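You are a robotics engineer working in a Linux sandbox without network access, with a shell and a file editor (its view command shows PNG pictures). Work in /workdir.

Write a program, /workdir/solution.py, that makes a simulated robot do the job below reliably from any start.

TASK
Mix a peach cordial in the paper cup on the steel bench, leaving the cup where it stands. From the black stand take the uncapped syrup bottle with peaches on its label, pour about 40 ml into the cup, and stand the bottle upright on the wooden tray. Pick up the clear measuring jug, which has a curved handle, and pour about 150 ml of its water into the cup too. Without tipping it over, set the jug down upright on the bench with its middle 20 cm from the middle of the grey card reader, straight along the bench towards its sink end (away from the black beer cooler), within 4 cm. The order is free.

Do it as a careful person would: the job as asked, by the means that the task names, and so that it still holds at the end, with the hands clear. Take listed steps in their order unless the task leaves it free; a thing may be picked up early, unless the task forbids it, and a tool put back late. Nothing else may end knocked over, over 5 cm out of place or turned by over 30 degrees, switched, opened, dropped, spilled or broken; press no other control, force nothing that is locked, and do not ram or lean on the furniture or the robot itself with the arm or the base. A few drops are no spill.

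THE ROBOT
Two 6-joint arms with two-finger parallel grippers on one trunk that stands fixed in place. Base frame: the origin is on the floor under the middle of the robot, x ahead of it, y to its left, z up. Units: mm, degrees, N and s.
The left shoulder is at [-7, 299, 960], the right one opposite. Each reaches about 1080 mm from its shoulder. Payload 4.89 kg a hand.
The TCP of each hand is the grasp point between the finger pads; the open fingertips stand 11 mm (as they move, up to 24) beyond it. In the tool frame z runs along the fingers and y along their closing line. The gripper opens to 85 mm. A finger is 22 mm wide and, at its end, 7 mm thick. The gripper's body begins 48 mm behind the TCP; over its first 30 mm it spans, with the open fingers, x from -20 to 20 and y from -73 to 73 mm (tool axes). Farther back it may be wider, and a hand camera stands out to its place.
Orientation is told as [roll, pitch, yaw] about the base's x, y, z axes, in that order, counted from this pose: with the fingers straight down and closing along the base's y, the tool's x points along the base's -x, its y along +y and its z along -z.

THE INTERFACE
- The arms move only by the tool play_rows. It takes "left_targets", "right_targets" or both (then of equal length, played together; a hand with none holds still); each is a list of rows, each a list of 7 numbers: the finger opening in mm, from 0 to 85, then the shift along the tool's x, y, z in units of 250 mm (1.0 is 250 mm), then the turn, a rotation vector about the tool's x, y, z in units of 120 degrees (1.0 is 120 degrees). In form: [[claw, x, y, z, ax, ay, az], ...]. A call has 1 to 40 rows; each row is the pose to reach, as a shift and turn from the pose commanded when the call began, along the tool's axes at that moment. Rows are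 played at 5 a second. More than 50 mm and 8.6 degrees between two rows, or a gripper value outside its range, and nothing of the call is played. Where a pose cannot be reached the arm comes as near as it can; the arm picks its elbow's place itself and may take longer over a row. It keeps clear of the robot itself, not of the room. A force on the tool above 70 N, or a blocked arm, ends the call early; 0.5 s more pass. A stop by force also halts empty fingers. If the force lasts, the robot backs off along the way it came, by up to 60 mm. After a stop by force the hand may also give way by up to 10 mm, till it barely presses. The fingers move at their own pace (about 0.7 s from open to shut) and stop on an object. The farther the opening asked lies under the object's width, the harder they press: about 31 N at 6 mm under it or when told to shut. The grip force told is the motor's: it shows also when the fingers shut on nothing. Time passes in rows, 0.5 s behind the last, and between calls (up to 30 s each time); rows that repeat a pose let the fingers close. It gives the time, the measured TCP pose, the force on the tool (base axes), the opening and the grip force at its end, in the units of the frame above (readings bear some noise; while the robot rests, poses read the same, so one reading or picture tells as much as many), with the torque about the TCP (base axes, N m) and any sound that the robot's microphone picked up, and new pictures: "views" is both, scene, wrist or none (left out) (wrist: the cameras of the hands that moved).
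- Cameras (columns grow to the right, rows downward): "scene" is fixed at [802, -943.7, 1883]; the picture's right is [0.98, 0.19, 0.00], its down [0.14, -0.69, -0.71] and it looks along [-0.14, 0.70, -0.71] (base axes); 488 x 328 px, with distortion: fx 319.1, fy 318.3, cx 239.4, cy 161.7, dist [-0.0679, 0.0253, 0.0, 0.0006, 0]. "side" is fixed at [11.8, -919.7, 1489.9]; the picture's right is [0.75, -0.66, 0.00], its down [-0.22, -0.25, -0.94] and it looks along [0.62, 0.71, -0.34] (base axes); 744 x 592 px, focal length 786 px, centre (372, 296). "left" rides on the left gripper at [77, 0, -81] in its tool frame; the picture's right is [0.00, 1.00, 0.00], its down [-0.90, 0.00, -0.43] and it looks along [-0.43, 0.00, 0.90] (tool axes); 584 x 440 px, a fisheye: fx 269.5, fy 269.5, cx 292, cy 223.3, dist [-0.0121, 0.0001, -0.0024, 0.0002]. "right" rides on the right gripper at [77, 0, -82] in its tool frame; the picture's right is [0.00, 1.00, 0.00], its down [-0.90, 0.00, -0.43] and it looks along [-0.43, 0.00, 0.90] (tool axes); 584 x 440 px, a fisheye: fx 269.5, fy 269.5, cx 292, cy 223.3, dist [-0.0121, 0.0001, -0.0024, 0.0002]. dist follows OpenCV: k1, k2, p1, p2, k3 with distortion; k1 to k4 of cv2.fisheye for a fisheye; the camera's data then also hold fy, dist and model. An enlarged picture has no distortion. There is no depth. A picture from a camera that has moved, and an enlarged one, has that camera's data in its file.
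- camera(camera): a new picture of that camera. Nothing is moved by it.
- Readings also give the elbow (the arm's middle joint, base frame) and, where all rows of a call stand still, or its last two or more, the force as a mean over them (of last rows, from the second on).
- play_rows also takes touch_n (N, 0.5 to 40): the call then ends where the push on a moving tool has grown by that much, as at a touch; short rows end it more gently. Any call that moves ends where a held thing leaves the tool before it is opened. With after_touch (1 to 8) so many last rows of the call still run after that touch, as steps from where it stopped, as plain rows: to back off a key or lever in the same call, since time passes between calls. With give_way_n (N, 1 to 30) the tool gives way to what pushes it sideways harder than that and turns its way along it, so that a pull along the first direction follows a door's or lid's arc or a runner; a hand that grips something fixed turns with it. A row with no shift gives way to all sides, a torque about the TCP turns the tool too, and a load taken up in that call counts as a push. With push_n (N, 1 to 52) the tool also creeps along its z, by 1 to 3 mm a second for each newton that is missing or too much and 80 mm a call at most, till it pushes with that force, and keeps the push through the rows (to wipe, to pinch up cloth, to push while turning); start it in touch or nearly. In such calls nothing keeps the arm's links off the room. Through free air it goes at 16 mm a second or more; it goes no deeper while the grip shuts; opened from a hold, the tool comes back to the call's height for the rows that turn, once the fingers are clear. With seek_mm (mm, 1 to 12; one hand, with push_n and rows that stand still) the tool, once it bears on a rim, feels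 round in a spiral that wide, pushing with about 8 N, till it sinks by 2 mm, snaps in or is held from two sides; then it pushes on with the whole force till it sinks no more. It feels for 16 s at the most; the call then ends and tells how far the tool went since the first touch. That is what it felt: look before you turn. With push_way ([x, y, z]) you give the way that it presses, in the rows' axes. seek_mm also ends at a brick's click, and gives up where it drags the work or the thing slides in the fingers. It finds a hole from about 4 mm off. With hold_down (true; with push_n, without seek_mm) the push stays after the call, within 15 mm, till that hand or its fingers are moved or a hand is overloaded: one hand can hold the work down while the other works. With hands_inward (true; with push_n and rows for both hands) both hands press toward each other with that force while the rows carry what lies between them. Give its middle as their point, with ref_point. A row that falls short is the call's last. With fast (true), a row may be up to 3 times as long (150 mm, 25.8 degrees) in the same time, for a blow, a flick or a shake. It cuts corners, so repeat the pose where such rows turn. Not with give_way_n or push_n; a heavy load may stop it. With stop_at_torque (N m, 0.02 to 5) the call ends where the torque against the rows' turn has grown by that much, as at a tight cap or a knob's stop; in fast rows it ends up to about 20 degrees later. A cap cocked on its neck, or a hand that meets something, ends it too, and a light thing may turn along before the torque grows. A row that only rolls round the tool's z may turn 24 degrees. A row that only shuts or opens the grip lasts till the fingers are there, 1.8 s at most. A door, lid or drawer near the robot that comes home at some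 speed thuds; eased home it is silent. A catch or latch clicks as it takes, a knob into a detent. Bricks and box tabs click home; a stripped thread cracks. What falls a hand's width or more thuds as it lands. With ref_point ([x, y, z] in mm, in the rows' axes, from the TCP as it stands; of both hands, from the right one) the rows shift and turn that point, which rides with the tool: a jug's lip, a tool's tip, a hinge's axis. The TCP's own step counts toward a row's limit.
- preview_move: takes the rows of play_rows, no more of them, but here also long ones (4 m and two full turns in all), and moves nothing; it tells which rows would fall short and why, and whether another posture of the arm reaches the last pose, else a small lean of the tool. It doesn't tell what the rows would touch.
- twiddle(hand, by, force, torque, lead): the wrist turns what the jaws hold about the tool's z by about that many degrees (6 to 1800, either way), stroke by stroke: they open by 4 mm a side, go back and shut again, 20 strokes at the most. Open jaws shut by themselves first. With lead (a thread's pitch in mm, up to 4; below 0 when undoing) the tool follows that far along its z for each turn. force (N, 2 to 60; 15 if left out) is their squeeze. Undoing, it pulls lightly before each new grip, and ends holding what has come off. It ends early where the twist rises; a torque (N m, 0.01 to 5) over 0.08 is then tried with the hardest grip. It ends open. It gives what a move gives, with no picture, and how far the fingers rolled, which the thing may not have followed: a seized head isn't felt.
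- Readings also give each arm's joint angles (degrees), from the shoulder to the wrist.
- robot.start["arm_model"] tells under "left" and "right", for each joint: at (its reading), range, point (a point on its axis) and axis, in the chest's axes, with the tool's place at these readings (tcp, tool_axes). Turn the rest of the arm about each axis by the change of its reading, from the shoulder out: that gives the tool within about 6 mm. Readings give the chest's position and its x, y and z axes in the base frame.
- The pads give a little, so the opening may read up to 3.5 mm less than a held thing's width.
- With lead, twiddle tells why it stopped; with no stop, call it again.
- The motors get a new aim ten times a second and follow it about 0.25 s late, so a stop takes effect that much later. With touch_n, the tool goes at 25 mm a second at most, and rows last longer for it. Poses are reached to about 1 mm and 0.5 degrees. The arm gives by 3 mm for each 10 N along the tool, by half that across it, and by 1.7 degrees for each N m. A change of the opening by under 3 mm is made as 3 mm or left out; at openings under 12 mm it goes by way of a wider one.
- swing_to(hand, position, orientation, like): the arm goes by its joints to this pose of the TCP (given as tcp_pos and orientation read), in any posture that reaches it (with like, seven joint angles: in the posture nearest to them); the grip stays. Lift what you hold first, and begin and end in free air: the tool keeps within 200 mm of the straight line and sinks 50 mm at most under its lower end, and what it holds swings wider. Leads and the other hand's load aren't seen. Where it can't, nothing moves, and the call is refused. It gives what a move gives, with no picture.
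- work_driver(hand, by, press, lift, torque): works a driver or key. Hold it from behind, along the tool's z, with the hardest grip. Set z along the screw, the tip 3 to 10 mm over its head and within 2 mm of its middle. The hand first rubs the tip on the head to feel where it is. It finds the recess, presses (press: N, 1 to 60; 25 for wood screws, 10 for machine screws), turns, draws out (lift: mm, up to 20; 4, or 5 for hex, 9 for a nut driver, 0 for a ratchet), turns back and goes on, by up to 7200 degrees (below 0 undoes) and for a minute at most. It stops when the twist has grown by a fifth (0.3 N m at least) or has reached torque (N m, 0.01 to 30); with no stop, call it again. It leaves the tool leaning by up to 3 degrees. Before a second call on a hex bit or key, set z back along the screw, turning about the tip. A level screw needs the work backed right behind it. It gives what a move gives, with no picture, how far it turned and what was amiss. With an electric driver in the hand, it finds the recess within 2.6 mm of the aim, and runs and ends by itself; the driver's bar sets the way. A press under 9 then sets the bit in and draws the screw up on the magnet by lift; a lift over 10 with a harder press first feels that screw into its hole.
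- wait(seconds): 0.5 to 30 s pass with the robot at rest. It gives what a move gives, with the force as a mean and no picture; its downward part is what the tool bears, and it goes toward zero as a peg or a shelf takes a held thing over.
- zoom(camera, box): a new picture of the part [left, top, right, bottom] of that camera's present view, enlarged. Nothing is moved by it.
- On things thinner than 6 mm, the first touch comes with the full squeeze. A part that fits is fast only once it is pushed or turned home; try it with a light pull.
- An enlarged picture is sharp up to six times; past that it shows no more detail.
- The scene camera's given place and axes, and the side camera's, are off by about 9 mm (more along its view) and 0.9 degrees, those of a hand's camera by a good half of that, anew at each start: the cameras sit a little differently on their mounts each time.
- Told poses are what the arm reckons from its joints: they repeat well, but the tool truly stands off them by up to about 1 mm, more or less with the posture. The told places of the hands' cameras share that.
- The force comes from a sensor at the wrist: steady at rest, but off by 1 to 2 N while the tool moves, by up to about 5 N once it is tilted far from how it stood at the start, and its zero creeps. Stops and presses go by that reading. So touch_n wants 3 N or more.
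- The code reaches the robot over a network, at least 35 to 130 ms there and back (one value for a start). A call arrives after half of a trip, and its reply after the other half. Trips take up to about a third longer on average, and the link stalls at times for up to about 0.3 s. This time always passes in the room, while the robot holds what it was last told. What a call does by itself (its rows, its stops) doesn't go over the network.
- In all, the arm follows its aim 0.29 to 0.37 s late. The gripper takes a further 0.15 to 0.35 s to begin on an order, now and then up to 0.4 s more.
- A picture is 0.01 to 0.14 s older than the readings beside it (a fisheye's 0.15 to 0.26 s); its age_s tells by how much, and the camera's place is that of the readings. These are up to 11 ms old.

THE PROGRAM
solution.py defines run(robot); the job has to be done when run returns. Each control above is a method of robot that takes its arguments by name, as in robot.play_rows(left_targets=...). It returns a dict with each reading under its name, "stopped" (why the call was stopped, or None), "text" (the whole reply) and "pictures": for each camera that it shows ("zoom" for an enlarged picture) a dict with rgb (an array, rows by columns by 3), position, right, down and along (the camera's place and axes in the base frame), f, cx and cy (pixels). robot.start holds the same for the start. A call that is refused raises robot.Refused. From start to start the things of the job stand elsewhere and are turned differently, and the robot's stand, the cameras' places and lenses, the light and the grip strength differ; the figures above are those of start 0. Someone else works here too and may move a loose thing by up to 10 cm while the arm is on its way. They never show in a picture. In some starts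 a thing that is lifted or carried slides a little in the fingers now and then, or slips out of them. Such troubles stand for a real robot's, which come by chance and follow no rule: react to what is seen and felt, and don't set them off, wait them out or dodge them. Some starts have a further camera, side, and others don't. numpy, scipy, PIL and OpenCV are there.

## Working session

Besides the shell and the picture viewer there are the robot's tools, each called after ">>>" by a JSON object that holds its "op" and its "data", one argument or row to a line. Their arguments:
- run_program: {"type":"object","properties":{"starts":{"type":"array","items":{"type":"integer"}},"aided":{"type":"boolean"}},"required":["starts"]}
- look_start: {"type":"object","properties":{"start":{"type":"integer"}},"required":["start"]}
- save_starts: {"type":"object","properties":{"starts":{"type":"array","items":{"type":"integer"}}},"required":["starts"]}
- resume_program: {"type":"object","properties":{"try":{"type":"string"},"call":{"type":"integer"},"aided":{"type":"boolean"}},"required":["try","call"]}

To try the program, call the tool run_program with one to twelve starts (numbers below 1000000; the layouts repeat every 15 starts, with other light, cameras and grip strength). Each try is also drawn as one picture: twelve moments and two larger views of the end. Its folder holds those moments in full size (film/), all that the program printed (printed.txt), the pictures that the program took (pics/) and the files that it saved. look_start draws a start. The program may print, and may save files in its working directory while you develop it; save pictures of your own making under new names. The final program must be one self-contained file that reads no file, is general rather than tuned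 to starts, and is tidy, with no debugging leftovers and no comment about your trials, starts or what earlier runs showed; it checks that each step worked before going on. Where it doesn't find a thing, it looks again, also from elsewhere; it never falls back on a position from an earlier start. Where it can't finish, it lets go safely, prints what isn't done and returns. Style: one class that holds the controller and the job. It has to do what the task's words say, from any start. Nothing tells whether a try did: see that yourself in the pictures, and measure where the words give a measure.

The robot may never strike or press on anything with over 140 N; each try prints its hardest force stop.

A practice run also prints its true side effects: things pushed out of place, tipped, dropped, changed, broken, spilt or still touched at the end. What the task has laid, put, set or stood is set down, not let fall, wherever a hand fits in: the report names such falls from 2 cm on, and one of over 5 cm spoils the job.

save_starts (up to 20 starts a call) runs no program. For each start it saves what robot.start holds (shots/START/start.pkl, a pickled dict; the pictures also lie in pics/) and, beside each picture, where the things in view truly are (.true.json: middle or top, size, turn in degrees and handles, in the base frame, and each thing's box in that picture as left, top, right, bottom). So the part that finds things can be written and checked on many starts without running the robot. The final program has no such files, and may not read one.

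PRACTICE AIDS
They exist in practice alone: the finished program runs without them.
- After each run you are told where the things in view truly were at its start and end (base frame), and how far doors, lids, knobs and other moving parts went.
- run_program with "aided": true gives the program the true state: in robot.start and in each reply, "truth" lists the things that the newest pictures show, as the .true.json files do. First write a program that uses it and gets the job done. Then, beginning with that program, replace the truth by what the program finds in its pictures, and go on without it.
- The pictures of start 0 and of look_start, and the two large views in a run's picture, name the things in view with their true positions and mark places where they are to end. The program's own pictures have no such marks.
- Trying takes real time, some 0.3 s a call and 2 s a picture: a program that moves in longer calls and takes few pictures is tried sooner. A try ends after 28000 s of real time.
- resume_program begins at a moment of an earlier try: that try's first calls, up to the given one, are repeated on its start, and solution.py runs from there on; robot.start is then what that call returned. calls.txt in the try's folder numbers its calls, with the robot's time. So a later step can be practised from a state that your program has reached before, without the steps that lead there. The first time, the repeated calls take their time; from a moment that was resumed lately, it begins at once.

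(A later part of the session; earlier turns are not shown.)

>>> {"op": "run_program", "data": {
  "starts": [4,15,16,17,18,20,21,26,27,29,34,38],
  "aided": true
}}

```text
start 4: the program ran to its end; ended at 607 s after 358 calls; force stops 0; side effects: none; picture: runs/021_start4/film.png
truly, at the start (base frame, mm): peach syrup bottle middle [766.0, 381.0, 1058.0], turned -48.0 degrees; paper cup middle [701.0, 148.0, 956.0], turned -7.0 degrees; serving tray top [960.0, -475.0, 909.0], turned -90.0 degrees; measuring jug middle [617.0, -321.0, 972.0], turned 94.0 degrees; steel work bench top [770.0, -510.0, 900.0], turned -90.0 degrees; chilled water tap handle middle [553.0, 548.0, 1339.0], turned to 0.0 degrees (shut 0.0, open 48.0); beer tap handle middle [553.0, 633.0, 1345.0], turned to 0.0 degrees (shut 0.0, open 48.0); water flow lever middle [586.0, 513.0, 1274.0], turned to 80.0 degrees (shut 0.0, open 90.0); faceted tumbler middle [546.0, 551.0, 1021.0], turned -80.0 degrees; wooden sign holder middle [304.0, 882.0, 1228.0], turned -30.0 degrees; paper towel middle [569.0, 588.0, 971.0], its own corners [[496.0, 725.0, 973.0], [496.0, 469.0, 947.0], [642.0, 462.0, 950.0], [642.0, 725.0, 974.0]], 96% lying open; ham sandwich sign middle [306.0, 888.0, 1289.0], turned -30.0 degrees; wooden sign holder middle [158.0, 893.0, 1228.0], turned -20.0 degrees; pan bagna sign middle [159.0, 897.0, 1271.0], turned -20.0 degrees; tall beer glass middle [688.0, 401.0, 979.0], turned 75.0 degrees
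truly, at the end (base frame, mm): peach syrup bottle middle [963.0, -480.0, 1067.0], turned -138.0 degrees; paper cup middle [701.0, 148.0, 956.0], turned -7.0 degrees; serving tray top [960.0, -475.0, 909.0], turned -90.0 degrees; measuring jug middle [952.0, -165.0, 972.0], turned 71.0 degrees; steel work bench top [770.0, -510.0, 900.0], turned -90.0 degrees; chilled water tap handle middle [553.0, 548.0, 1339.0], turned to 0.0 degrees (shut 0.0, open 48.0); water flow lever middle [586.0, 513.0, 1274.0], turned to 80.0 degrees (shut 0.0, open 90.0)
truly, parts that move: chilled water tap handle turns from 0 (shut) to 48 (open) degrees: 0 at the start, 0 to 0 on the way, 0 at the end; beer tap handle turns from 0 (shut) to 48 (open) degrees: 0 at the start, 0 to 0 on the way, 0 at the end; water flow lever turns from 0 (shut) to 90 (open) degrees: 80 at the start, 80 to 80 on the way, 80 at the end; beer flow lever turns from 0 (shut) to 90 (open) degrees: 80 at the start, 80 to 80 on the way, 80 at the end; card reader cancel key slides from 0 (shut) to 2 (open) mm: -0 at the start, -0 to -0 on the way, -0 at the end; card reader zero key slides from 0 (shut) to 2 (open) mm: -0 at the start, -0 to -0 on the way, -0 at the end; card reader enter key slides from 0 (shut) to 2 (open) mm: -0 at the start, -0 to -0 on the way, -0 at the end; card reader seven key slides from 0 (shut) to 2 (open) mm: -0 at the start, -0 to -0 on the way, -0 at the end
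Done: 41 ml of syrup and 144 ml of water.

start 15: the program ran to its end; ended at 519 s after 318 calls; force stops 0; side effects: none; picture: runs/021_start15/film.png
truly, at the start (base frame, mm): peach syrup bottle middle [766.0, 381.0, 1058.0], turned -48.0 degrees; paper cup middle [699.0, 121.0, 956.0], turned 103.0 degrees; serving tray top [960.0, -475.0, 909.0], turned -90.0 degrees; measuring jug middle [590.0, -212.0, 972.0], turned 4.0 degrees; steel work bench top [770.0, -510.0, 900.0], turned -90.0 degrees; card reader cancel key middle [624.0, -72.0, 925.0], slid to -0.0 (shut 0.0, open 2.0); card reader seven key middle [641.0, -72.0, 928.0], slid to -0.0 (shut 0.0, open 2.0); card reader zero key middle [624.0, -88.0, 925.0], slid to -0.0 (shut 0.0, open 2.0); tall beer glass middle [688.0, 401.0, 979.0], turned 75.0 degrees; card reader eight key middle [641.0, -88.0, 928.0], slid to -0.0 (shut 0.0, open 2.0); card reader enter key middle [624.0, -105.0, 925.0], slid to -0.0 (shut 0.0, open 2.0); card reader five key middle [657.0, -88.0, 931.0], slid to -0.0 (shut 0.0, open 2.0); chilled water tap handle middle [553.0, 548.0, 1339.0], turned to 0.0 degrees (shut 0.0, open 48.0); card reader nine key middle [641.0, -105.0, 928.0], slid to -0.0 (shut 0.0, open 2.0); card reader six key middle [657.0, -105.0, 931.0], slid to -0.0 (shut 0.0, open 2.0)
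truly, at the end (base frame, mm): peach syrup bottle middle [963.0, -473.0, 1067.0], turned -148.0 degrees; paper cup middle [699.0, 121.0, 956.0], turned 103.0 degrees; serving tray top [960.0, -475.0, 909.0], turned -90.0 degrees; measuring jug middle [698.0, -293.0, 972.0], turned -51.0 degrees; steel work bench top [770.0, -510.0, 900.0], turned -90.0 degrees; chilled water tap handle middle [553.0, 548.0, 1339.0], turned to 0.0 degrees (shut 0.0, open 48.0); water flow lever middle [586.0, 513.0, 1274.0], turned to 80.0 degrees (shut 0.0, open 90.0)
truly, parts that move: card reader cancel key slides from 0 (shut) to 2 (open) mm: -0 at the start, -0 to -0 on the way, -0 at the end; card reader seven key slides from 0 (shut) to 2 (open) mm: -0 at the start, -0 to -0 on the way, -0 at the end; card reader zero key slides from 0 (shut) to 2 (open) mm: -0 at the start, -0 to -0 on the way, -0 at the end; card reader eight key slides from 0 (shut) to 2 (open) mm: -0 at the start, -0 to -0 on the way, -0 at the end; card reader enter key slides from 0 (shut) to 2 (open) mm: -0 at the start, -0 to -0 on the way, -0 at the end; card reader five key slides from 0 (shut) to 2 (open) mm: -0 at the start, -0 to -0 on the way, -0 at the end; chilled water tap handle turns from 0 (shut) to 48 (open) degrees: 0 at the start, 0 to 0 on the way, 0 at the end; card reader nine key slides from 0 (shut) to 2 (open) mm: -0 at the start, -0 to -0 on the way, -0 at the end
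[207] IN HAND bottle [ 0.5  0.3 23.5] tilt 89 told 89 z 142 w 74.4
Done: 37 ml of syrup and 145 ml of water.

start 16: the program ran to its end; ended at 446 s after 237 calls; force stops 0; side effects: spilled 5 ml or g; something was spilt; picture: runs/021_start16/film.png
truly, at the start (base frame, mm): peach syrup bottle middle [766.0, 381.0, 1058.0], turned -48.0 degrees; paper cup middle [690.0, 108.0, 956.0], turned 79.0 degrees; serving tray top [926.0, -500.0, 909.0], turned 0.0 degrees; measuring jug middle [516.0, -424.0, 972.0], turned 18.0 degrees; steel work bench top [770.0, -510.0, 900.0], turned -90.0 degrees; card reader cancel key middle [508.0, -47.0, 925.0], slid to -0.0 (shut 0.0, open 2.0); card reader seven key middle [525.0, -47.0, 928.0], slid to -0.0 (shut 0.0, open 2.0); card reader zero key middle [508.0, -63.0, 925.0], slid to -0.0 (shut 0.0, open 2.0); card reader four key middle [541.0, -47.0, 931.0], slid to -0.0 (shut 0.0, open 2.0); card reader eight key middle [525.0, -63.0, 928.0], slid to -0.0 (shut 0.0, open 2.0); card reader one key middle [557.0, -47.0, 934.0], slid to -0.0 (shut 0.0, open 2.0); card reader five key middle [541.0, -63.0, 931.0], slid to -0.0 (shut 0.0, open 2.0); card reader enter key middle [508.0, -80.0, 925.0], slid to -0.0 (shut 0.0, open 2.0); card reader nine key middle [525.0, -80.0, 928.0], slid to -0.0 (shut 0.0, open 2.0); card reader two key middle [557.0, -63.0, 934.0], slid to -0.0 (shut 0.0, open 2.0); card reader six key middle [541.0, -80.0, 931.0], slid to -0.0 (shut 0.0, open 2.0)
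truly, at the end (base frame, mm): peach syrup bottle middle [954.0, -492.0, 1067.0], turned -124.0 degrees; paper cup middle [690.0, 108.0, 956.0], turned 79.0 degrees; serving tray top [926.0, -500.0, 909.0], turned 0.0 degrees; measuring jug middle [516.0, -424.0, 972.0], turned 18.0 degrees; steel work bench top [770.0, -510.0, 900.0], turned -90.0 degrees; chilled water tap handle middle [553.0, 548.0, 1339.0], turned to 0.0 degrees (shut 0.0, open 48.0); water flow lever middle [585.0, 513.0, 1274.0], turned to 80.0 degrees (shut 0.0, open 90.0)
truly, parts that move: card reader cancel key slides from 0 (shut) to 2 (open) mm: -0 at the start, -0 to -0 on the way, -0 at the end; card reader seven key slides from 0 (shut) to 2 (open) mm: -0 at the start, -0 to -0 on the way, -0 at the end; card reader zero key slides from 0 (shut) to 2 (open) mm: -0 at the start, -0 to -0 on the way, -0 at the end; card reader four key slides from 0 (shut) to 2 (open) mm: -0 at the start, -0 to -0 on the way, -0 at the end; card reader eight key slides from 0 (shut) to 2 (open) mm: -0 at the start, -0 to -0 on the way, -0 at the end; card reader one key slides from 0 (shut) to 2 (open) mm: -0 at the start, -0 to -0 on the way, -0 at the end; card reader five key slides from 0 (shut) to 2 (open) mm: -0 at the start, -0 to -0 on the way, -0 at the end; card reader enter key slides from 0 (shut) to 2 (open) mm: -0 at the start, -0 to -0 on the way, -0 at the end
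[272] MOVED bottle [ 923. -504. 1071.] -> [ 965. -492. 1069.] yaw -123.0 -124.0 tilt 4 tcp dist [1012, 11]
[275] MOVED bottle [ 965. -492. 1069.] -> [ 954. -492. 1067.] yaw -124.0 -124.0 tilt 0 tcp dist [1030, 202]
stand bottle on tray: the bottle stands off its place
stand bottle on tray: there is no room to take the bottle
stand bottle on tray: there is no room to take the bottle
stand bottle on tray: there is no room to take the bottle
stand bottle on tray: there is no room to take the bottle
stand bottle on tray: there is no room to take the bottle
stand bottle on tray: there is no room to take the bottle
stand bottle on tray: there is no room to take the bottle
stand bottle on tray: there is no room to take the bottle
Not done: stand bottle on tray, add water, stand jug by reader, clear hands

start 17: the program ran to its end; ended at 518 s after 325 calls; force stops 0; side effects: none; picture: runs/021_start17/film.png
truly, at the start (base frame, mm): peach syrup bottle middle [766.0, 481.0, 1058.0], turned -48.0 degrees; paper cup middle [573.0, 78.0, 956.0], turned 1.0 degrees; serving tray top [998.0, -336.0, 909.0], turned 91.0 degrees; measuring jug middle [578.0, -349.0, 972.0], turned 5.0 degrees; steel work bench top [770.0, -410.0, 900.0], turned -90.0 degrees; card reader three key middle [563.0, -86.0, 934.0], slid to -0.0 (shut 0.0, open 2.0); card reader six key middle [547.0, -86.0, 931.0], slid to -0.0 (shut 0.0, open 2.0); card reader nine key middle [531.0, -86.0, 928.0], slid to -0.0 (shut 0.0, open 2.0); card reader enter key middle [514.0, -86.0, 925.0], slid to -0.0 (shut 0.0, open 2.0); card reader two key middle [563.0, -69.0, 934.0], slid to -0.0 (shut 0.0, open 2.0); card reader five key middle [547.0, -69.0, 931.0], slid to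 -0.0 (shut 0.0, open 2.0); card reader eight key middle [531.0, -69.0, 928.0], slid to -0.0 (shut 0.0, open 2.0); card reader zero key middle [514.0, -69.0, 925.0], slid to -0.0 (shut 0.0, open 2.0); card reader one key middle [563.0, -53.0, 934.0], slid to -0.0 (shut 0.0, open 2.0); card reader four key middle [547.0, -53.0, 931.0], slid to -0.0 (shut 0.0, open 2.0); card reader seven key middle [531.0, -53.0, 928.0], slid to -0.0 (shut 0.0, open 2.0)
truly, at the end (base frame, mm): peach syrup bottle middle [1002.0, -338.0, 1067.0], turned -118.0 degrees; paper cup middle [573.0, 78.0, 956.0], turned 1.0 degrees; serving tray top [998.0, -336.0, 909.0], turned 91.0 degrees; measuring jug middle [593.0, -273.0, 972.0], turned -30.0 degrees; steel work bench top [770.0, -410.0, 900.0], turned -90.0 degrees
truly, parts that move: card reader three key slides from 0 (shut) to 2 (open) mm: -0 at the start, -0 to -0 on the way, -0 at the end; card reader six key slides from 0 (shut) to 2 (open) mm: -0 at the start, -0 to -0 on the way, -0 at the end; card reader nine key slides from 0 (shut) to 2 (open) mm: -0 at the start, -0 to -0 on the way, -0 at the end; card reader enter key slides from 0 (shut) to 2 (open) mm: -0 at the start, -0 to -0 on the way, -0 at the end; card reader two key slides from 0 (shut) to 2 (open) mm: -0 at the start, -0 to -0 on the way, -0 at the end; card reader five key slides from 0 (shut) to 2 (open) mm: -0 at the start, -0 to -0 on the way, -0 at the end; card reader eight key slides from 0 (shut) to 2 (open) mm: -0 at the start, -0 to -0 on the way, -0 at the end; card reader zero key slides from 0 (shut) to 2 (open) mm: -0 at the start, -0 to -0 on the way, -0 at the end
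Done: 40 ml of syrup and 147 ml of water.

start 18: the program ran to its end; ended at 512 s after 316 calls; force stops 0; side effects: none; picture: runs/021_start18/film.png
truly, at the start (base frame, mm): peach syrup bottle middle [766.0, 431.0, 1058.0], turned -48.0 degrees; paper cup middle [552.0, 240.0, 956.0], turned -124.0 degrees; serving tray top [987.0, -404.0, 909.0], turned 94.0 degrees; measuring jug middle [568.0, -339.0, 972.0], turned 87.0 degrees; steel work bench top [770.0, -460.0, 900.0], turned -90.0 degrees; card reader cancel key middle [604.0, -35.0, 925.0], slid to -0.0 (shut 0.0, open 2.0); card reader seven key middle [621.0, -35.0, 928.0], slid to -0.0 (shut 0.0, open 2.0); card reader zero key middle [604.0, -51.0, 925.0], slid to -0.0 (shut 0.0, open 2.0); card reader four key middle [637.0, -35.0, 931.0], slid to -0.0 (shut 0.0, open 2.0); card reader eight key middle [621.0, -51.0, 928.0], slid to -0.0 (shut 0.0, open 2.0); card reader one key middle [653.0, -35.0, 934.0], slid to -0.0 (shut 0.0, open 2.0); card reader enter key middle [604.0, -68.0, 925.0], slid to -0.0 (shut 0.0, open 2.0); card reader five key middle [637.0, -51.0, 931.0], slid to -0.0 (shut 0.0, open 2.0); card reader nine key middle [621.0, -68.0, 928.0], slid to -0.0 (shut 0.0, open 2.0); card reader two key middle [653.0, -51.0, 934.0], slid to -0.0 (shut 0.0, open 2.0); card reader six key middle [637.0, -68.0, 931.0], slid to -0.0 (shut 0.0, open 2.0)
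truly, at the end (base frame, mm): peach syrup bottle middle [996.0, -401.0, 1067.0], turned -130.0 degrees; paper cup middle [552.0, 240.0, 956.0], turned -124.0 degrees; serving tray top [987.0, -404.0, 909.0], turned 94.0 degrees; measuring jug middle [673.0, -245.0, 972.0], turned 110.0 degrees; steel work bench top [770.0, -460.0, 900.0], turned -90.0 degrees; water flow lever middle [586.0, 563.0, 1274.0], turned to 80.0 degrees (shut 0.0, open 90.0); chilled water tap handle middle [553.0, 598.0, 1339.0], turned to 0.0 degrees (shut 0.0, open 48.0)
truly, parts that move: card reader cancel key slides from 0 (shut) to 2 (open) mm: -0 at the start, -0 to -0 on the way, -0 at the end; card reader seven key slides from 0 (shut) to 2 (open) mm: -0 at the start, -0 to -0 on the way, -0 at the end; card reader zero key slides from 0 (shut) to 2 (open) mm: -0 at the start, -0 to -0 on the way, -0 at the end; card reader four key slides from 0 (shut) to 2 (open) mm: -0 at the start, -0 to -0 on the way, -0 at the end; card reader eight key slides from 0 (shut) to 2 (open) mm: -0 at the start, -0 to -0 on the way, -0 at the end; card reader one key slides from 0 (shut) to 2 (open) mm: -0 at the start, -0 to -0 on the way, -0 at the end; card reader enter key slides from 0 (shut) to 2 (open) mm: -0 at the start, -0 to -0 on the way, -0 at the end; card reader five key slides from 0 (shut) to 2 (open) mm: -0 at the start, -0 to -0 on the way, -0 at the end
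Done: 45 ml of syrup and 147 ml of water.

start 20: the program ran to its end; ended at 477 s after 298 calls; force stops 0; side effects: none; picture: runs/021_start20/film.png
truly, at the start (base frame, mm): peach syrup bottle middle [766.0, 381.0, 1058.0], turned -48.0 degrees; paper cup middle [586.0, 190.0, 956.0], turned -82.0 degrees; serving tray top [966.0, -410.0, 909.0], turned -90.0 degrees; measuring jug middle [499.0, -366.0, 972.0], turned -84.0 degrees; steel work bench top [770.0, -510.0, 900.0], turned -90.0 degrees; chilled water tap handle middle [553.0, 548.0, 1339.0], turned to 0.0 degrees (shut 0.0, open 48.0); beer tap handle middle [553.0, 633.0, 1345.0], turned to 0.0 degrees (shut 0.0, open 48.0); beer flow lever middle [586.0, 598.0, 1274.0], turned to 80.0 degrees (shut 0.0, open 90.0); water flow lever middle [586.0, 513.0, 1274.0], turned to 80.0 degrees (shut 0.0, open 90.0); ham sandwich sign middle [306.0, 888.0, 1289.0], turned -30.0 degrees; wooden sign holder middle [304.0, 882.0, 1228.0], turned -30.0 degrees; faceted tumbler middle [546.0, 551.0, 1021.0], turned -80.0 degrees; paper towel middle [569.0, 588.0, 971.0], its own corners [[496.0, 725.0, 973.0], [496.0, 469.0, 947.0], [642.0, 462.0, 950.0], [642.0, 725.0, 974.0]], 96% lying open; pan bagna sign middle [159.0, 897.0, 1271.0], turned -20.0 degrees; wooden sign holder middle [158.0, 893.0, 1228.0], turned -20.0 degrees; glass vase middle [725.0, 526.0, 1559.0], turned -90.0 degrees
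truly, at the end (base frame, mm): peach syrup bottle middle [970.0, -413.0, 1067.0], turned -119.0 degrees; paper cup middle [586.0, 190.0, 956.0], turned -82.0 degrees; serving tray top [966.0, -410.0, 909.0], turned -90.0 degrees; measuring jug middle [558.0, -233.0, 972.0], turned 161.0 degrees; steel work bench top [770.0, -510.0, 900.0], turned -90.0 degrees; chilled water tap handle middle [553.0, 548.0, 1339.0], turned to 0.0 degrees (shut 0.0, open 48.0); water flow lever middle [586.0, 513.0, 1274.0], turned to 80.0 degrees (shut 0.0, open 90.0)
truly, parts that move: chilled water tap handle turns from 0 (shut) to 48 (open) degrees: 0 at the start, 0 to 0 on the way, 0 at the end; beer tap handle turns from 0 (shut) to 48 (open) degrees: 0 at the start, 0 to 0 on the way, 0 at the end; beer flow lever turns from 0 (shut) to 90 (open) degrees: 80 at the start, 80 to 80 on the way, 80 at the end; water flow lever turns from 0 (shut) to 90 (open) degrees: 80 at the start, 80 to 80 on the way, 80 at the end; card reader seven key slides from 0 (shut) to 2 (open) mm: -0 at the start, -0 to -0 on the way, -0 at the end; card reader four key slides from 0 (shut) to 2 (open) mm: -0 at the start, -0 to -0 on the way, -0 at the end; card reader cancel key slides from 0 (shut) to 2 (open) mm: -0 at the start, -0 to -0 on the way, -0 at the end; card reader one key slides from 0 (shut) to 2 (open) mm: -0 at the start, -0 to -0 on the way, -0 at the end
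Done: 41 ml of syrup and 152 ml of water.

start 21: the program ran to its end; ended at 475 s after 305 calls; force stops 0; side effects: none; picture: runs/021_start21/film.png
truly, at the start (base frame, mm): peach syrup bottle middle [766.0, 331.0, 1058.0], turned -48.0 degrees; paper cup middle [538.0, 152.0, 956.0], turned 81.0 degrees; serving tray top [917.0, -541.0, 909.0], turned -170.0 degrees; measuring jug middle [554.0, -199.0, 972.0], turned -120.0 degrees; steel work bench top [770.0, -560.0, 900.0], turned -90.0 degrees; beer tap handle middle [553.0, 583.0, 1345.0], turned to 0.0 degrees (shut 0.0, open 48.0); chilled water tap handle middle [553.0, 498.0, 1339.0], turned to 0.0 degrees (shut 0.0, open 48.0); beer flow lever middle [586.0, 548.0, 1274.0], turned to 80.0 degrees (shut 0.0, open 90.0); water flow lever middle [586.0, 463.0, 1274.0], turned to 80.0 degrees (shut 0.0, open 90.0); wooden sign holder middle [304.0, 832.0, 1228.0], turned -30.0 degrees; ham sandwich sign middle [306.0, 838.0, 1289.0], turned -30.0 degrees; faceted tumbler middle [546.0, 501.0, 1021.0], turned -80.0 degrees; paper towel middle [569.0, 538.0, 971.0], its own corners [[496.0, 675.0, 973.0], [496.0, 419.0, 947.0], [642.0, 412.0, 950.0], [642.0, 675.0, 974.0]], 96% lying open; pan bagna sign middle [159.0, 847.0, 1271.0], turned -20.0 degrees; wooden sign holder middle [158.0, 843.0, 1228.0], turned -20.0 degrees; shallow steel pan middle [385.0, 985.0, 1233.0], turned -92.0 degrees
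truly, at the end (base frame, mm): peach syrup bottle middle [923.0, -550.0, 1067.0], turned -79.0 degrees; paper cup middle [538.0, 152.0, 956.0], turned 81.0 degrees; serving tray top [917.0, -541.0, 909.0], turned -170.0 degrees; measuring jug middle [689.0, -209.0, 972.0], turned -180.0 degrees; steel work bench top [770.0, -560.0, 900.0], turned -90.0 degrees; chilled water tap handle middle [553.0, 498.0, 1339.0], turned to 0.0 degrees (shut 0.0, open 48.0); water flow lever middle [586.0, 463.0, 1274.0], turned to 80.0 degrees (shut 0.0, open 90.0); beer flow lever middle [586.0, 548.0, 1274.0], turned to 80.0 degrees (shut 0.0, open 90.0); beer tap handle middle [553.0, 583.0, 1345.0], turned to 0.0 degrees (shut 0.0, open 48.0)
truly, parts that move: beer tap handle turns from 0 (shut) to 48 (open) degrees: 0 at the start, 0 to 0 on the way, 0 at the end; chilled water tap handle turns from 0 (shut) to 48 (open) degrees: 0 at the start, 0 to 0 on the way, 0 at the end; beer flow lever turns from 0 (shut) to 90 (open) degrees: 80 at the start, 80 to 80 on the way, 80 at the end; water flow lever turns from 0 (shut) to 90 (open) degrees: 80 at the start, 80 to 80 on the way, 80 at the end; card reader enter key slides from 0 (shut) to 2 (open) mm: -0 at the start, -0 to -0 on the way, -0 at the end; card reader nine key slides from 0 (shut) to 2 (open) mm: -0 at the start, -0 to -0 on the way, -0 at the end; card reader zero key slides from 0 (shut) to 2 (open) mm: -0 at the start, -0 to -0 on the way, -0 at the end; card reader six key slides from 0 (shut) to 2 (open) mm: -0 at the start, -0 to -0 on the way, -0 at the end
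Done: 42 ml of syrup and 148 ml of water.

start 26: the program ran to its end; ended at 517 s after 309 calls; force stops 0; side effects: none; picture: runs/021_start26/film.png
truly, at the start (base frame, mm): peach syrup bottle middle [766.0, 381.0, 1058.0], turned -48.0 degrees; paper cup middle [616.0, 80.0, 956.0], turned 104.0 degrees; serving tray top [960.0, -475.0, 909.0], turned -90.0 degrees; measuring jug middle [565.0, -470.0, 972.0], turned 5.0 degrees; steel work bench top [770.0, -510.0, 900.0], turned -90.0 degrees; card reader enter key middle [555.0, -245.0, 925.0], slid to -0.0 (shut 0.0, open 2.0); card reader nine key middle [572.0, -245.0, 928.0], slid to -0.0 (shut 0.0, open 2.0); card reader zero key middle [555.0, -229.0, 925.0], slid to -0.0 (shut 0.0, open 2.0); card reader six key middle [588.0, -245.0, 931.0], slid to -0.0 (shut 0.0, open 2.0); card reader eight key middle [572.0, -229.0, 928.0], slid to -0.0 (shut 0.0, open 2.0); card reader three key middle [604.0, -245.0, 934.0], slid to -0.0 (shut 0.0, open 2.0); card reader cancel key middle [555.0, -212.0, 925.0], slid to -0.0 (shut 0.0, open 2.0); card reader five key middle [588.0, -229.0, 931.0], slid to -0.0 (shut 0.0, open 2.0); card reader seven key middle [572.0, -212.0, 928.0], slid to -0.0 (shut 0.0, open 2.0); card reader two key middle [604.0, -229.0, 934.0], slid to -0.0 (shut 0.0, open 2.0); card reader four key middle [588.0, -212.0, 931.0], slid to -0.0 (shut 0.0, open 2.0)
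truly, at the end (base frame, mm): peach syrup bottle middle [961.0, -475.0, 1067.0], turned -110.0 degrees; paper cup middle [616.0, 80.0, 956.0], turned 104.0 degrees; serving tray top [960.0, -475.0, 909.0], turned -90.0 degrees; measuring jug middle [626.0, -435.0, 972.0], turned -72.0 degrees; steel work bench top [770.0, -510.0, 900.0], turned -90.0 degrees; water flow lever middle [585.0, 513.0, 1274.0], turned to 80.0 degrees (shut 0.0, open 90.0)
truly, parts that move: card reader enter key slides from 0 (shut) to 2 (open) mm: -0 at the start, -0 to -0 on the way, -0 at the end; card reader nine key slides from 0 (shut) to 2 (open) mm: -0 at the start, -0 to -0 on the way, -0 at the end; card reader zero key slides from 0 (shut) to 2 (open) mm: -0 at the start, -0 to -0 on the way, -0 at the end; card reader six key slides from 0 (shut) to 2 (open) mm: -0 at the start, -0 to -0 on the way, -0 at the end; card reader eight key slides from 0 (shut) to 2 (open) mm: -0 at the start, -0 to -0 on the way, -0 at the end; card reader three key slides from 0 (shut) to 2 (open) mm: -0 at the start, -0 to -0 on the way, -0 at the end; card reader cancel key slides from 0 (shut) to 2 (open) mm: -0 at the start, -0 to -0 on the way, -0 at the end; card reader five key slides from 0 (shut) to 2 (open) mm: -0 at the start, -0 to -0 on the way, -0 at the end
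Done: 63 ml of syrup and 145 ml of water.

start 27: the program ran to its end; ended at 483 s after 304 calls; force stops 0; side effects: none; picture: runs/021_start27/film.png
truly, at the start (base frame, mm): peach syrup bottle middle [766.0, 331.0, 1058.0], turned -48.0 degrees; paper cup middle [724.0, 96.0, 956.0], turned -51.0 degrees; serving tray top [884.0, -513.0, 909.0], turned 90.0 degrees; measuring jug middle [516.0, -382.0, 972.0], turned 7.0 degrees; steel work bench top [770.0, -560.0, 900.0], turned -90.0 degrees; card reader cancel key middle [517.0, -42.0, 925.0], slid to -0.0 (shut 0.0, open 2.0); card reader seven key middle [534.0, -42.0, 928.0], slid to -0.0 (shut 0.0, open 2.0); card reader zero key middle [517.0, -58.0, 925.0], slid to -0.0 (shut 0.0, open 2.0); card reader four key middle [550.0, -42.0, 931.0], slid to -0.0 (shut 0.0, open 2.0); card reader eight key middle [534.0, -58.0, 928.0], slid to -0.0 (shut 0.0, open 2.0); card reader enter key middle [517.0, -75.0, 925.0], slid to -0.0 (shut 0.0, open 2.0); card reader five key middle [550.0, -58.0, 931.0], slid to -0.0 (shut 0.0, open 2.0); card reader one key middle [566.0, -42.0, 934.0], slid to -0.0 (shut 0.0, open 2.0); card reader nine key middle [534.0, -75.0, 928.0], slid to -0.0 (shut 0.0, open 2.0); card reader two key middle [566.0, -58.0, 934.0], slid to -0.0 (shut 0.0, open 2.0); card reader six key middle [550.0, -75.0, 931.0], slid to -0.0 (shut 0.0, open 2.0)
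truly, at the end (base frame, mm): peach syrup bottle middle [894.0, -514.0, 1067.0], turned -134.0 degrees; paper cup middle [724.0, 96.0, 956.0], turned -51.0 degrees; serving tray top [884.0, -513.0, 909.0], turned 90.0 degrees; measuring jug middle [594.0, -265.0, 972.0], turned -52.0 degrees; steel work bench top [770.0, -560.0, 900.0], turned -90.0 degrees; chilled water tap handle middle [553.0, 498.0, 1339.0], turned to 0.0 degrees (shut 0.0, open 48.0); water flow lever middle [585.0, 463.0, 1274.0], turned to 80.0 degrees (shut 0.0, open 90.0); beer tap handle middle [553.0, 583.0, 1345.0], turned to 0.0 degrees (shut 0.0, open 48.0)
truly, parts that move: card reader cancel key slides from 0 (shut) to 2 (open) mm: -0 at the start, -0 to -0 on the way, -0 at the end; card reader seven key slides from 0 (shut) to 2 (open) mm: -0 at the start, -0 to -0 on the way, -0 at the end; card reader zero key slides from 0 (shut) to 2 (open) mm: -0 at the start, -0 to -0 on the way, -0 at the end; card reader four key slides from 0 (shut) to 2 (open) mm: -0 at the start, -0 to -0 on the way, -0 at the end; card reader eight key slides from 0 (shut) to 2 (open) mm: -0 at the start, -0 to -0 on the way, -0 at the end; card reader enter key slides from 0 (shut) to 2 (open) mm: -0 at the start, -0 to -0 on the way, -0 at the end; card reader five key slides from 0 (shut) to 2 (open) mm: -0 at the start, -0 to -0 on the way, -0 at the end; card reader one key slides from 0 (shut) to 2 (open) mm: -0 at the start, -0 to -0 on the way, -0 at the end
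Done: 43 ml of syrup and 149 ml of water.

start 29: the program ran to its end; ended at 522 s after 313 calls; force stops 0; side effects: none; picture: runs/021_start29/film.png
truly, at the start (base frame, mm): peach syrup bottle middle [716.0, 431.0, 1058.0], turned -48.0 degrees; paper cup middle [461.0, 98.0, 956.0], turned 91.0 degrees; serving tray top [910.0, -425.0, 909.0], turned -90.0 degrees; measuring jug middle [549.0, -214.0, 972.0], turned 172.0 degrees; steel work bench top [720.0, -460.0, 900.0], turned -90.0 degrees; card reader three key middle [461.0, -99.0, 934.0], slid to -0.0 (shut 0.0, open 2.0); card reader six key middle [445.0, -99.0, 931.0], slid to -0.0 (shut 0.0, open 2.0); card reader nine key middle [429.0, -99.0, 928.0], slid to -0.0 (shut 0.0, open 2.0); card reader two key middle [461.0, -82.0, 934.0], slid to -0.0 (shut 0.0, open 2.0); card reader five key middle [445.0, -82.0, 931.0], slid to -0.0 (shut 0.0, open 2.0); card reader enter key middle [412.0, -99.0, 925.0], slid to -0.0 (shut 0.0, open 2.0); card reader eight key middle [429.0, -82.0, 928.0], slid to -0.0 (shut 0.0, open 2.0); card reader one key middle [461.0, -66.0, 934.0], slid to -0.0 (shut 0.0, open 2.0); card reader four key middle [445.0, -66.0, 931.0], slid to -0.0 (shut 0.0, open 2.0); card reader zero key middle [412.0, -82.0, 925.0], slid to -0.0 (shut 0.0, open 2.0); card reader seven key middle [429.0, -66.0, 928.0], slid to -0.0 (shut 0.0, open 2.0)
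truly, at the end (base frame, mm): peach syrup bottle middle [910.0, -426.0, 1067.0], turned -159.0 degrees; paper cup middle [461.0, 98.0, 956.0], turned 91.0 degrees; serving tray top [910.0, -425.0, 909.0], turned -90.0 degrees; measuring jug middle [481.0, -279.0, 972.0], turned 169.0 degrees; steel work bench top [720.0, -460.0, 900.0], turned -90.0 degrees; water flow lever middle [536.0, 563.0, 1274.0], turned to 80.0 degrees (shut 0.0, open 90.0); chilled water tap handle middle [503.0, 598.0, 1339.0], turned to 0.0 degrees (shut 0.0, open 48.0); card reader enter key middle [412.0, -99.0, 925.0], slid to -0.0 (shut 0.0, open 2.0); card reader nine key middle [429.0, -99.0, 928.0], slid to -0.0 (shut 0.0, open 2.0)
truly, parts that move: card reader three key slides from 0 (shut) to 2 (open) mm: -0 at the start, -0 to -0 on the way, -0 at the end; card reader six key slides from 0 (shut) to 2 (open) mm: -0 at the start, -0 to -0 on the way, -0 at the end; card reader nine key slides from 0 (shut) to 2 (open) mm: -0 at the start, -0 to -0 on the way, -0 at the end; card reader two key slides from 0 (shut) to 2 (open) mm: -0 at the start, -0 to -0 on the way, -0 at the end; card reader five key slides from 0 (shut) to 2 (open) mm: -0 at the start, -0 to -0 on the way, -0 at the end; card reader enter key slides from 0 (shut) to 2 (open) mm: -0 at the start, -0 to -0 on the way, -0 at the end; card reader eight key slides from 0 (shut) to 2 (open) mm: -0 at the start, -0 to -0 on the way, -0 at the end; card reader one key slides from 0 (shut) to 2 (open) mm: -0 at the start, -0 to -0 on the way, -0 at the end
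Done: 42 ml of syrup and 149 ml of water.

start 34: the program ran to its end; ended at 607 s after 354 calls; force stops 0; side effects: none; picture: runs/021_start34/film.png
truly, at the start (base frame, mm): peach syrup bottle middle [766.0, 381.0, 1058.0], turned -48.0 degrees; paper cup middle [701.0, 148.0, 956.0], turned -7.0 degrees; serving tray top [960.0, -475.0, 909.0], turned -90.0 degrees; measuring jug middle [617.0, -321.0, 972.0], turned 94.0 degrees; steel work bench top [770.0, -510.0, 900.0], turned -90.0 degrees
truly, at the end (base frame, mm): peach syrup bottle middle [961.0, -474.0, 1067.0], turned -130.0 degrees; paper cup middle [701.0, 148.0, 956.0], turned -7.0 degrees; serving tray top [960.0, -475.0, 909.0], turned -90.0 degrees; measuring jug middle [952.0, -163.0, 972.0], turned 71.0 degrees; steel work bench top [770.0, -510.0, 900.0], turned -90.0 degrees; chilled water tap handle middle [553.0, 548.0, 1339.0], turned to 0.0 degrees (shut 0.0, open 48.0); water flow lever middle [586.0, 513.0, 1274.0], turned to 80.0 degrees (shut 0.0, open 90.0)
truly, parts that move: chilled water tap handle turns from 0 (shut) to 48 (open) degrees: 0 at the start, 0 to 0 on the way, 0 at the end; water flow lever turns from 0 (shut) to 90 (open) degrees: 80 at the start, 80 to 80 on the way, 80 at the end; beer tap handle turns from 0 (shut) to 48 (open) degrees: 0 at the start, 0 to 0 on the way, 0 at the end; beer flow lever turns from 0 (shut) to 90 (open) degrees: 80 at the start, 80 to 80 on the way, 80 at the end; card reader cancel key slides from 0 (shut) to 2 (open) mm: -0 at the start, -0 to -0 on the way, -0 at the end; card reader zero key slides from 0 (shut) to 2 (open) mm: -0 at the start, -0 to -0 on the way, -0 at the end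; card reader enter key slides from 0 (shut) to 2 (open) mm: -0 at the start, -0 to -0 on the way, -0 at the end; card reader seven key slides from 0 (shut) to 2 (open) mm: -0 at the start, -0 to -0 on the way, -0 at the end
[301] IN HAND bottle [-0.4  0.5 19.9] tilt 0 told 0 z 32 w 75.1
stand bottle on tray: the bottle has slipped in the right hand
Done: 42 ml of syrup and 149 ml of water.

start 38: the program ran to its end; ended at 552 s after 345 calls; force stops 0; side effects: none; picture: runs/021_start38/film.png
truly, at the start (base frame, mm): peach syrup bottle middle [716.0, 381.0, 1058.0], turned -48.0 degrees; paper cup middle [433.0, -50.0, 956.0], turned -25.0 degrees; serving tray top [925.0, -469.0, 909.0], turned 87.0 degrees; measuring jug middle [603.0, -463.0, 972.0], turned 95.0 degrees; steel work bench top [720.0, -510.0, 900.0], turned -90.0 degrees; card reader enter key middle [531.0, 154.0, 925.0], slid to -0.0 (shut 0.0, open 2.0); card reader zero key middle [531.0, 171.0, 925.0], slid to -0.0 (shut 0.0, open 2.0); card reader nine key middle [548.0, 154.0, 928.0], slid to -0.0 (shut 0.0, open 2.0); card reader cancel key middle [531.0, 187.0, 925.0], slid to -0.0 (shut 0.0, open 2.0); card reader eight key middle [548.0, 171.0, 928.0], slid to -0.0 (shut 0.0, open 2.0); card reader six key middle [564.0, 154.0, 931.0], slid to -0.0 (shut 0.0, open 2.0); card reader seven key middle [548.0, 187.0, 928.0], slid to -0.0 (shut 0.0, open 2.0); card reader five key middle [564.0, 171.0, 931.0], slid to -0.0 (shut 0.0, open 2.0); card reader four key middle [564.0, 187.0, 931.0], slid to -0.0 (shut 0.0, open 2.0); water flow lever middle [536.0, 513.0, 1274.0], turned to 80.0 degrees (shut 0.0, open 90.0); card reader three key middle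 [580.0, 154.0, 934.0], slid to -0.0 (shut 0.0, open 2.0)
truly, at the end (base frame, mm): peach syrup bottle middle [928.0, -471.0, 1067.0], turned -114.0 degrees; paper cup middle [433.0, -50.0, 956.0], turned -25.0 degrees; serving tray top [925.0, -469.0, 909.0], turned 87.0 degrees; measuring jug middle [607.0, -23.0, 972.0], turned 81.0 degrees; steel work bench top [720.0, -510.0, 900.0], turned -90.0 degrees; water flow lever middle [536.0, 513.0, 1274.0], turned to 80.0 degrees (shut 0.0, open 90.0); chilled water tap handle middle [503.0, 548.0, 1339.0], turned to 0.0 degrees (shut 0.0, open 48.0); beer tap handle middle [503.0, 633.0, 1345.0], turned to 0.0 degrees (shut 0.0, open 48.0)
truly, parts that move: card reader enter key slides from 0 (shut) to 2 (open) mm: -0 at the start, -0 to -0 on the way, -0 at the end; card reader zero key slides from 0 (shut) to 2 (open) mm: -0 at the start, -0 to -0 on the way, -0 at the end; card reader nine key slides from 0 (shut) to 2 (open) mm: -0 at the start, -0 to -0 on the way, -0 at the end; card reader cancel key slides from 0 (shut) to 2 (open) mm: -0 at the start, -0 to -0 on the way, -0 at the end; card reader eight key slides from 0 (shut) to 2 (open) mm: -0 at the start, -0 to -0 on the way, -0 at the end; card reader six key slides from 0 (shut) to 2 (open) mm: -0 at the start, -0 to -0 on the way, -0 at the end; card reader seven key slides from 0 (shut) to 2 (open) mm: -0 at the start, -0 to -0 on the way, -0 at the end; card reader five key slides from 0 (shut) to 2 (open) mm: -0 at the start, -0 to -0 on the way, -0 at the end
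[325] IN HAND jug [  2.4  -0.4 -22. ] tilt 4 told 1 z 27 w 9.6
add water: the jug has slipped in the right hand
Done: 44 ml of syrup and 145 ml of water.
```

```bash
cd /workdir && ls runs/021_start16 && for s in 16 26 15 34; do echo "== $s"; sed -n '/way [0-9]/,$p' runs/021_start$s/log.txt | head -22 | cut -c1-420; done
```

```text
calls.txt
film
film.png
log.txt
pics
printed.txt
solution.py
== 16
[181] way 160 -90
[186] IN HAND bottle [-7.9 -0.1 -4.9] tilt 80 told 80 z 94 w 73.3
 80.2:0(16) 88.2:0(16) 88.9:0(16) 89.6:0(16) 90.3:0(16) 91.0:0(16) 91.7:0(16) 92.4:0(16) 93.1:0(16) 93.8:0(16) 94.5:0(16) 95.2:0(16) 95.9:0(16) 96.6:0(16) 97.3:0(15) 98.0:0(36) 98.7:0(35) 99.4:12(54) 99.6:22(58) 99.4:29(63)
 90.2:41(59)
[261] carried 7.8/0 7.3/0 7.5/0 7.2/0 7.2/0
[268] touch [-0.3, 0.4, -4.3] z 20
[270] release right [ 930.5 -501.2  920.4] 73.3
[272] MOVED bottle [ 923. -504. 1071.] -> [ 965. -492. 1069.] yaw -123.0 -124.0 tilt 4 tcp dist [1012, 11]
[275] MOVED bottle [ 965. -492. 1069.] -> [ 954. -492. 1067.] yaw -124.0 -124.0 tilt 0 tcp dist [1030, 202]
[282] see bottle 0.28 [ 943.3 -509.2] 0 err [-10.7 -17.2] REJECTED
[282] see bottle 0.78 [ 973.9 -622.2] 0 err [  19.9 -130.2] 
[282] see bottle 0.85 [ 972.7 -621.8] 0 err [  18.7 -129.8] 
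stand bottle on tray: the bottle stands off its place
[291] see bottle 0.23 [ 977.5 -625. ] 0 err [  23.5 -133. ] REJECTED
[291] see bottle 0.75 [1024.5 -671.6] 0 err [  70.5 -179.6] 
[291] see bottle 0.80 [1023.7 -671.6] 0 err [  69.7 -179.6] 
stand bottle on tray: there is no room to take the bottle
[319] see bottle 0.79 [1028.1 -677.6] 0 err [  74.1 -185.6] 
stand bottle on tray: there is no room to take the bottle
[339] see bottle 0.47 [1022.1 -677.6] 0 err [  68.1 -185.6] REJECTED
[339] see bottle 0.64 [1007.1 -708.6] 0 err [  53.1 -216.6] 
[339] see bottle 0.66 [1006.3 -708.2] 0 err [  52.3 -216.2] 
== 26
[184] way 180 -90
 81.0:0(21) 89.0:0(21) 89.7:0(21) 90.4:0(21) 91.1:0(21) 91.8:0(20) 92.5:0(21) 93.2:0(21) 93.9:0(21) 94.6:0(21) 95.3:0(21) 96.0:0(21) 96.7:0(20) 97.4:0(19) 98.1:0(20) 98.8:0(20) 99.5:0(34) 100.2:0(40) 100.9:50(51)
 91.7:63(57)
[274] carried 7.3/0 8.1/0 7.8/0 8.0/0 7.8/0 7.6/0
[281] touch [0.8, -1.7, -6.2] z 9
[283] release right [ 963.1 -475.9  909.3] 74.5
[292] see tray 0.58 [ 962.6 -478.8] 89 err [ 2.6 -3.8] 179 
[296] see bottle 0.80 [ 963.1 -477.9] 0 err [ 2.1 -2.9] 
[316] see jug 0.52 [ 551.7 -470.5] 5 err [1.3 0.7] -0 
[331] picked jug right w 9.7 N 4.2
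[382] carried 5.1/0 5.2/0 5.8/1 5.1/0 5.3/1 5.8/1 6.1/2
[388] see cup 1.00 [613.2  76.4] 0 err [-2.8 -3.6] 
[388] way 120 180
 49.0:61(99) 57.0:61(99) 58.0:61(98) 59.0:56(99) 60.0:-(39)
 50.8:76(99) 58.8:76(99) 59.8:78(95) 60.8:85(95) 61.8:96(90) 62.8:108(92) 63.8:123(95) 64.7:141(97) 65.2:156(98) 65.5:165(96) 65.7:173(96) 66.0:179(98) 66.3:185(94) 66.6:190(97) 66.9:194(97) 67.2:198(99) 67.5:202(99) 67.8:207(98)
 58.6:209(99)
[487] IN HAND jug [ 2.3 -0.  -3.3] tilt 2 told 0 z 29 w 9.7
[487] carried 4.7/2 4.7/0 4.5/1 4.6/0 4.7/0 5.3/0 4.8/0
[495] touch [0.8, -2.0, -4.9] z 4
[496] release right [ 622.3 -421.9  904.4] 9.7
[498] MOVED jug [ 621.7 -424.3  974. ] -> [ 621.5 -421.   972. ] yaw -69.0 -72.0 tilt 0 tcp dist [828, 95]
Done: 63 ml of syrup and 145 ml of water.
== 15
[179] way 330 90
 80.9:0(19) 88.9:0(20) 89.6:0(22) 90.3:0(21) 91.0:0(21) 91.7:0(21) 92.4:0(22) 93.1:0(22) 93.8:0(22) 94.5:0(22) 95.2:0(21) 95.9:0(22) 96.6:0(22) 97.3:0(21) 98.0:9(74) 98.3:19(83) 98.2:26(84)
[207] SLID bottle 24.0
[207] IN HAND bottle [ 0.5  0.3 23.5] tilt 89 told 89 z 142 w 74.4
 89.0:37(67)
[230] SLID bottle 0.0
[235] IN HAND bottle [ 0.2  0.3 -0.3] tilt 0 told 0 z 78 w 74.4
[289] SLID bottle 7.0
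[290] IN HAND bottle [-0.5  0.4  7.5] tilt 0 told 0 z 39 w 74.4
[290] carried 5.4/0 4.0/0 3.5/0 3.4/0 3.7/0 4.1/0 4.1/0 4.1/1 2.4/1 1.6/7
[297] release right [ 963.3 -473.5  902.2] 74.4
[329] see jug 0.46 [ 576.6 -211.8] 4 err [1.3 1.2] -0 
[340] MOVED jug [ 575.3 -213.   972. ] -> [ 578.3 -213.   973. ] yaw 4.0 4.0 tilt 0 tcp dist [647, 98]
[344] picked jug right w 9.6 N 4.8
[388] IN HAND jug [ 1.7 -1.4 -3.5] tilt 3 told 0 z 29 w 9.6
[393] carried 5.2/0 4.8/0 4.5/0 3.6/0 3.3/0 3.3/0 3.2/0
[400] way 140 180
 46.5:38(99) 54.5:39(99) 55.5:39(99) 56.5:39(99) 57.5:39(98) 58.5:32(92) 59.5:-(49)
 50.3:47(99) 58.3:46(100) 59.3:48(99) 60.3:51(94) 61.3:60(92) 62.3:73(99) 63.3:87(94) 64.3:103(92) 65.0:120(93) 65.3:131(95) 65.5:141(96) 65.8:149(100) 65.9:155(97) 66.1:159(99) 66.4:165(94) 66.7:167(99) 67.0:170(94) 67.3:177(99) 67.6:180(98)
 58.4:183(98)
[489] carried 1.8/0 0.2/0 1.6/0 2.4/0 2.0/0 1.3/0
[497] touch [0.6, 1.5, 0.9] z 4
== 34
[192] way 350 90
 80.8:0(14) 88.8:0(13) 89.5:0(14) 90.2:0(14) 90.9:0(13) 91.6:0(14) 92.3:0(12) 93.0:0(16) 93.7:0(15) 94.4:0(15) 95.1:0(16) 95.8:0(13) 96.5:0(15) 97.2:0(23) 97.9:11(54) 98.2:21(64) 98.0:31(73)
 88.8:42(62)
[269] SLID bottle 8.0
[270] IN HAND bottle [0.3 0.6 6.5] tilt 0 told 0 z 87 w 76.0
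[284] SLID bottle 3.0
[290] IN HAND bottle [ 0.   0.8 -0. ] tilt 0 told 0 z 89 w 75.1
[292] SLID bottle 15.0
[293] IN HAND bottle [-0.5  1.1 13. ] tilt 0 told 0 z 89 w 75.1
[299] SLID bottle 22.0
[301] IN HAND bottle [-0.4  0.5 19.9] tilt 0 told 0 z 32 w 75.1
[308] touch [2.8, 1.4, -4.1] z -10
[310] release right [ 961.3 -474.7  889.5] 75.1
stand bottle on tray: the bottle has slipped in the right hand
[347] IN HAND jug [ 2.5 -2.9 -2.8] tilt 3 told 0 z 29 w 9.5
[348] picked jug right w 9.5 N 5.0
[361] carried 6.1/2 6.5/2 6.4/2 6.7/8 6.6/9 6.6/3 6.8/15 6.0/1 5.4/2 5.4/0
[369] touch [2.4, 1.4, -4.3] z 5
[370] release right [ 680.7 -335.9  905.6] 9.5
[373] MOVED jug [ 684.6 -334.7  975. ] -> [ 683.9 -335.9  972. ] yaw 60.0 61.0 tilt 0 tcp dist [785, 95]
[407] IN HAND jug [ 0.8 -4.  -2.2] tilt 1 told 1 z 4 w 10.0
[410] picked jug right w 10.0 N 5.2
```

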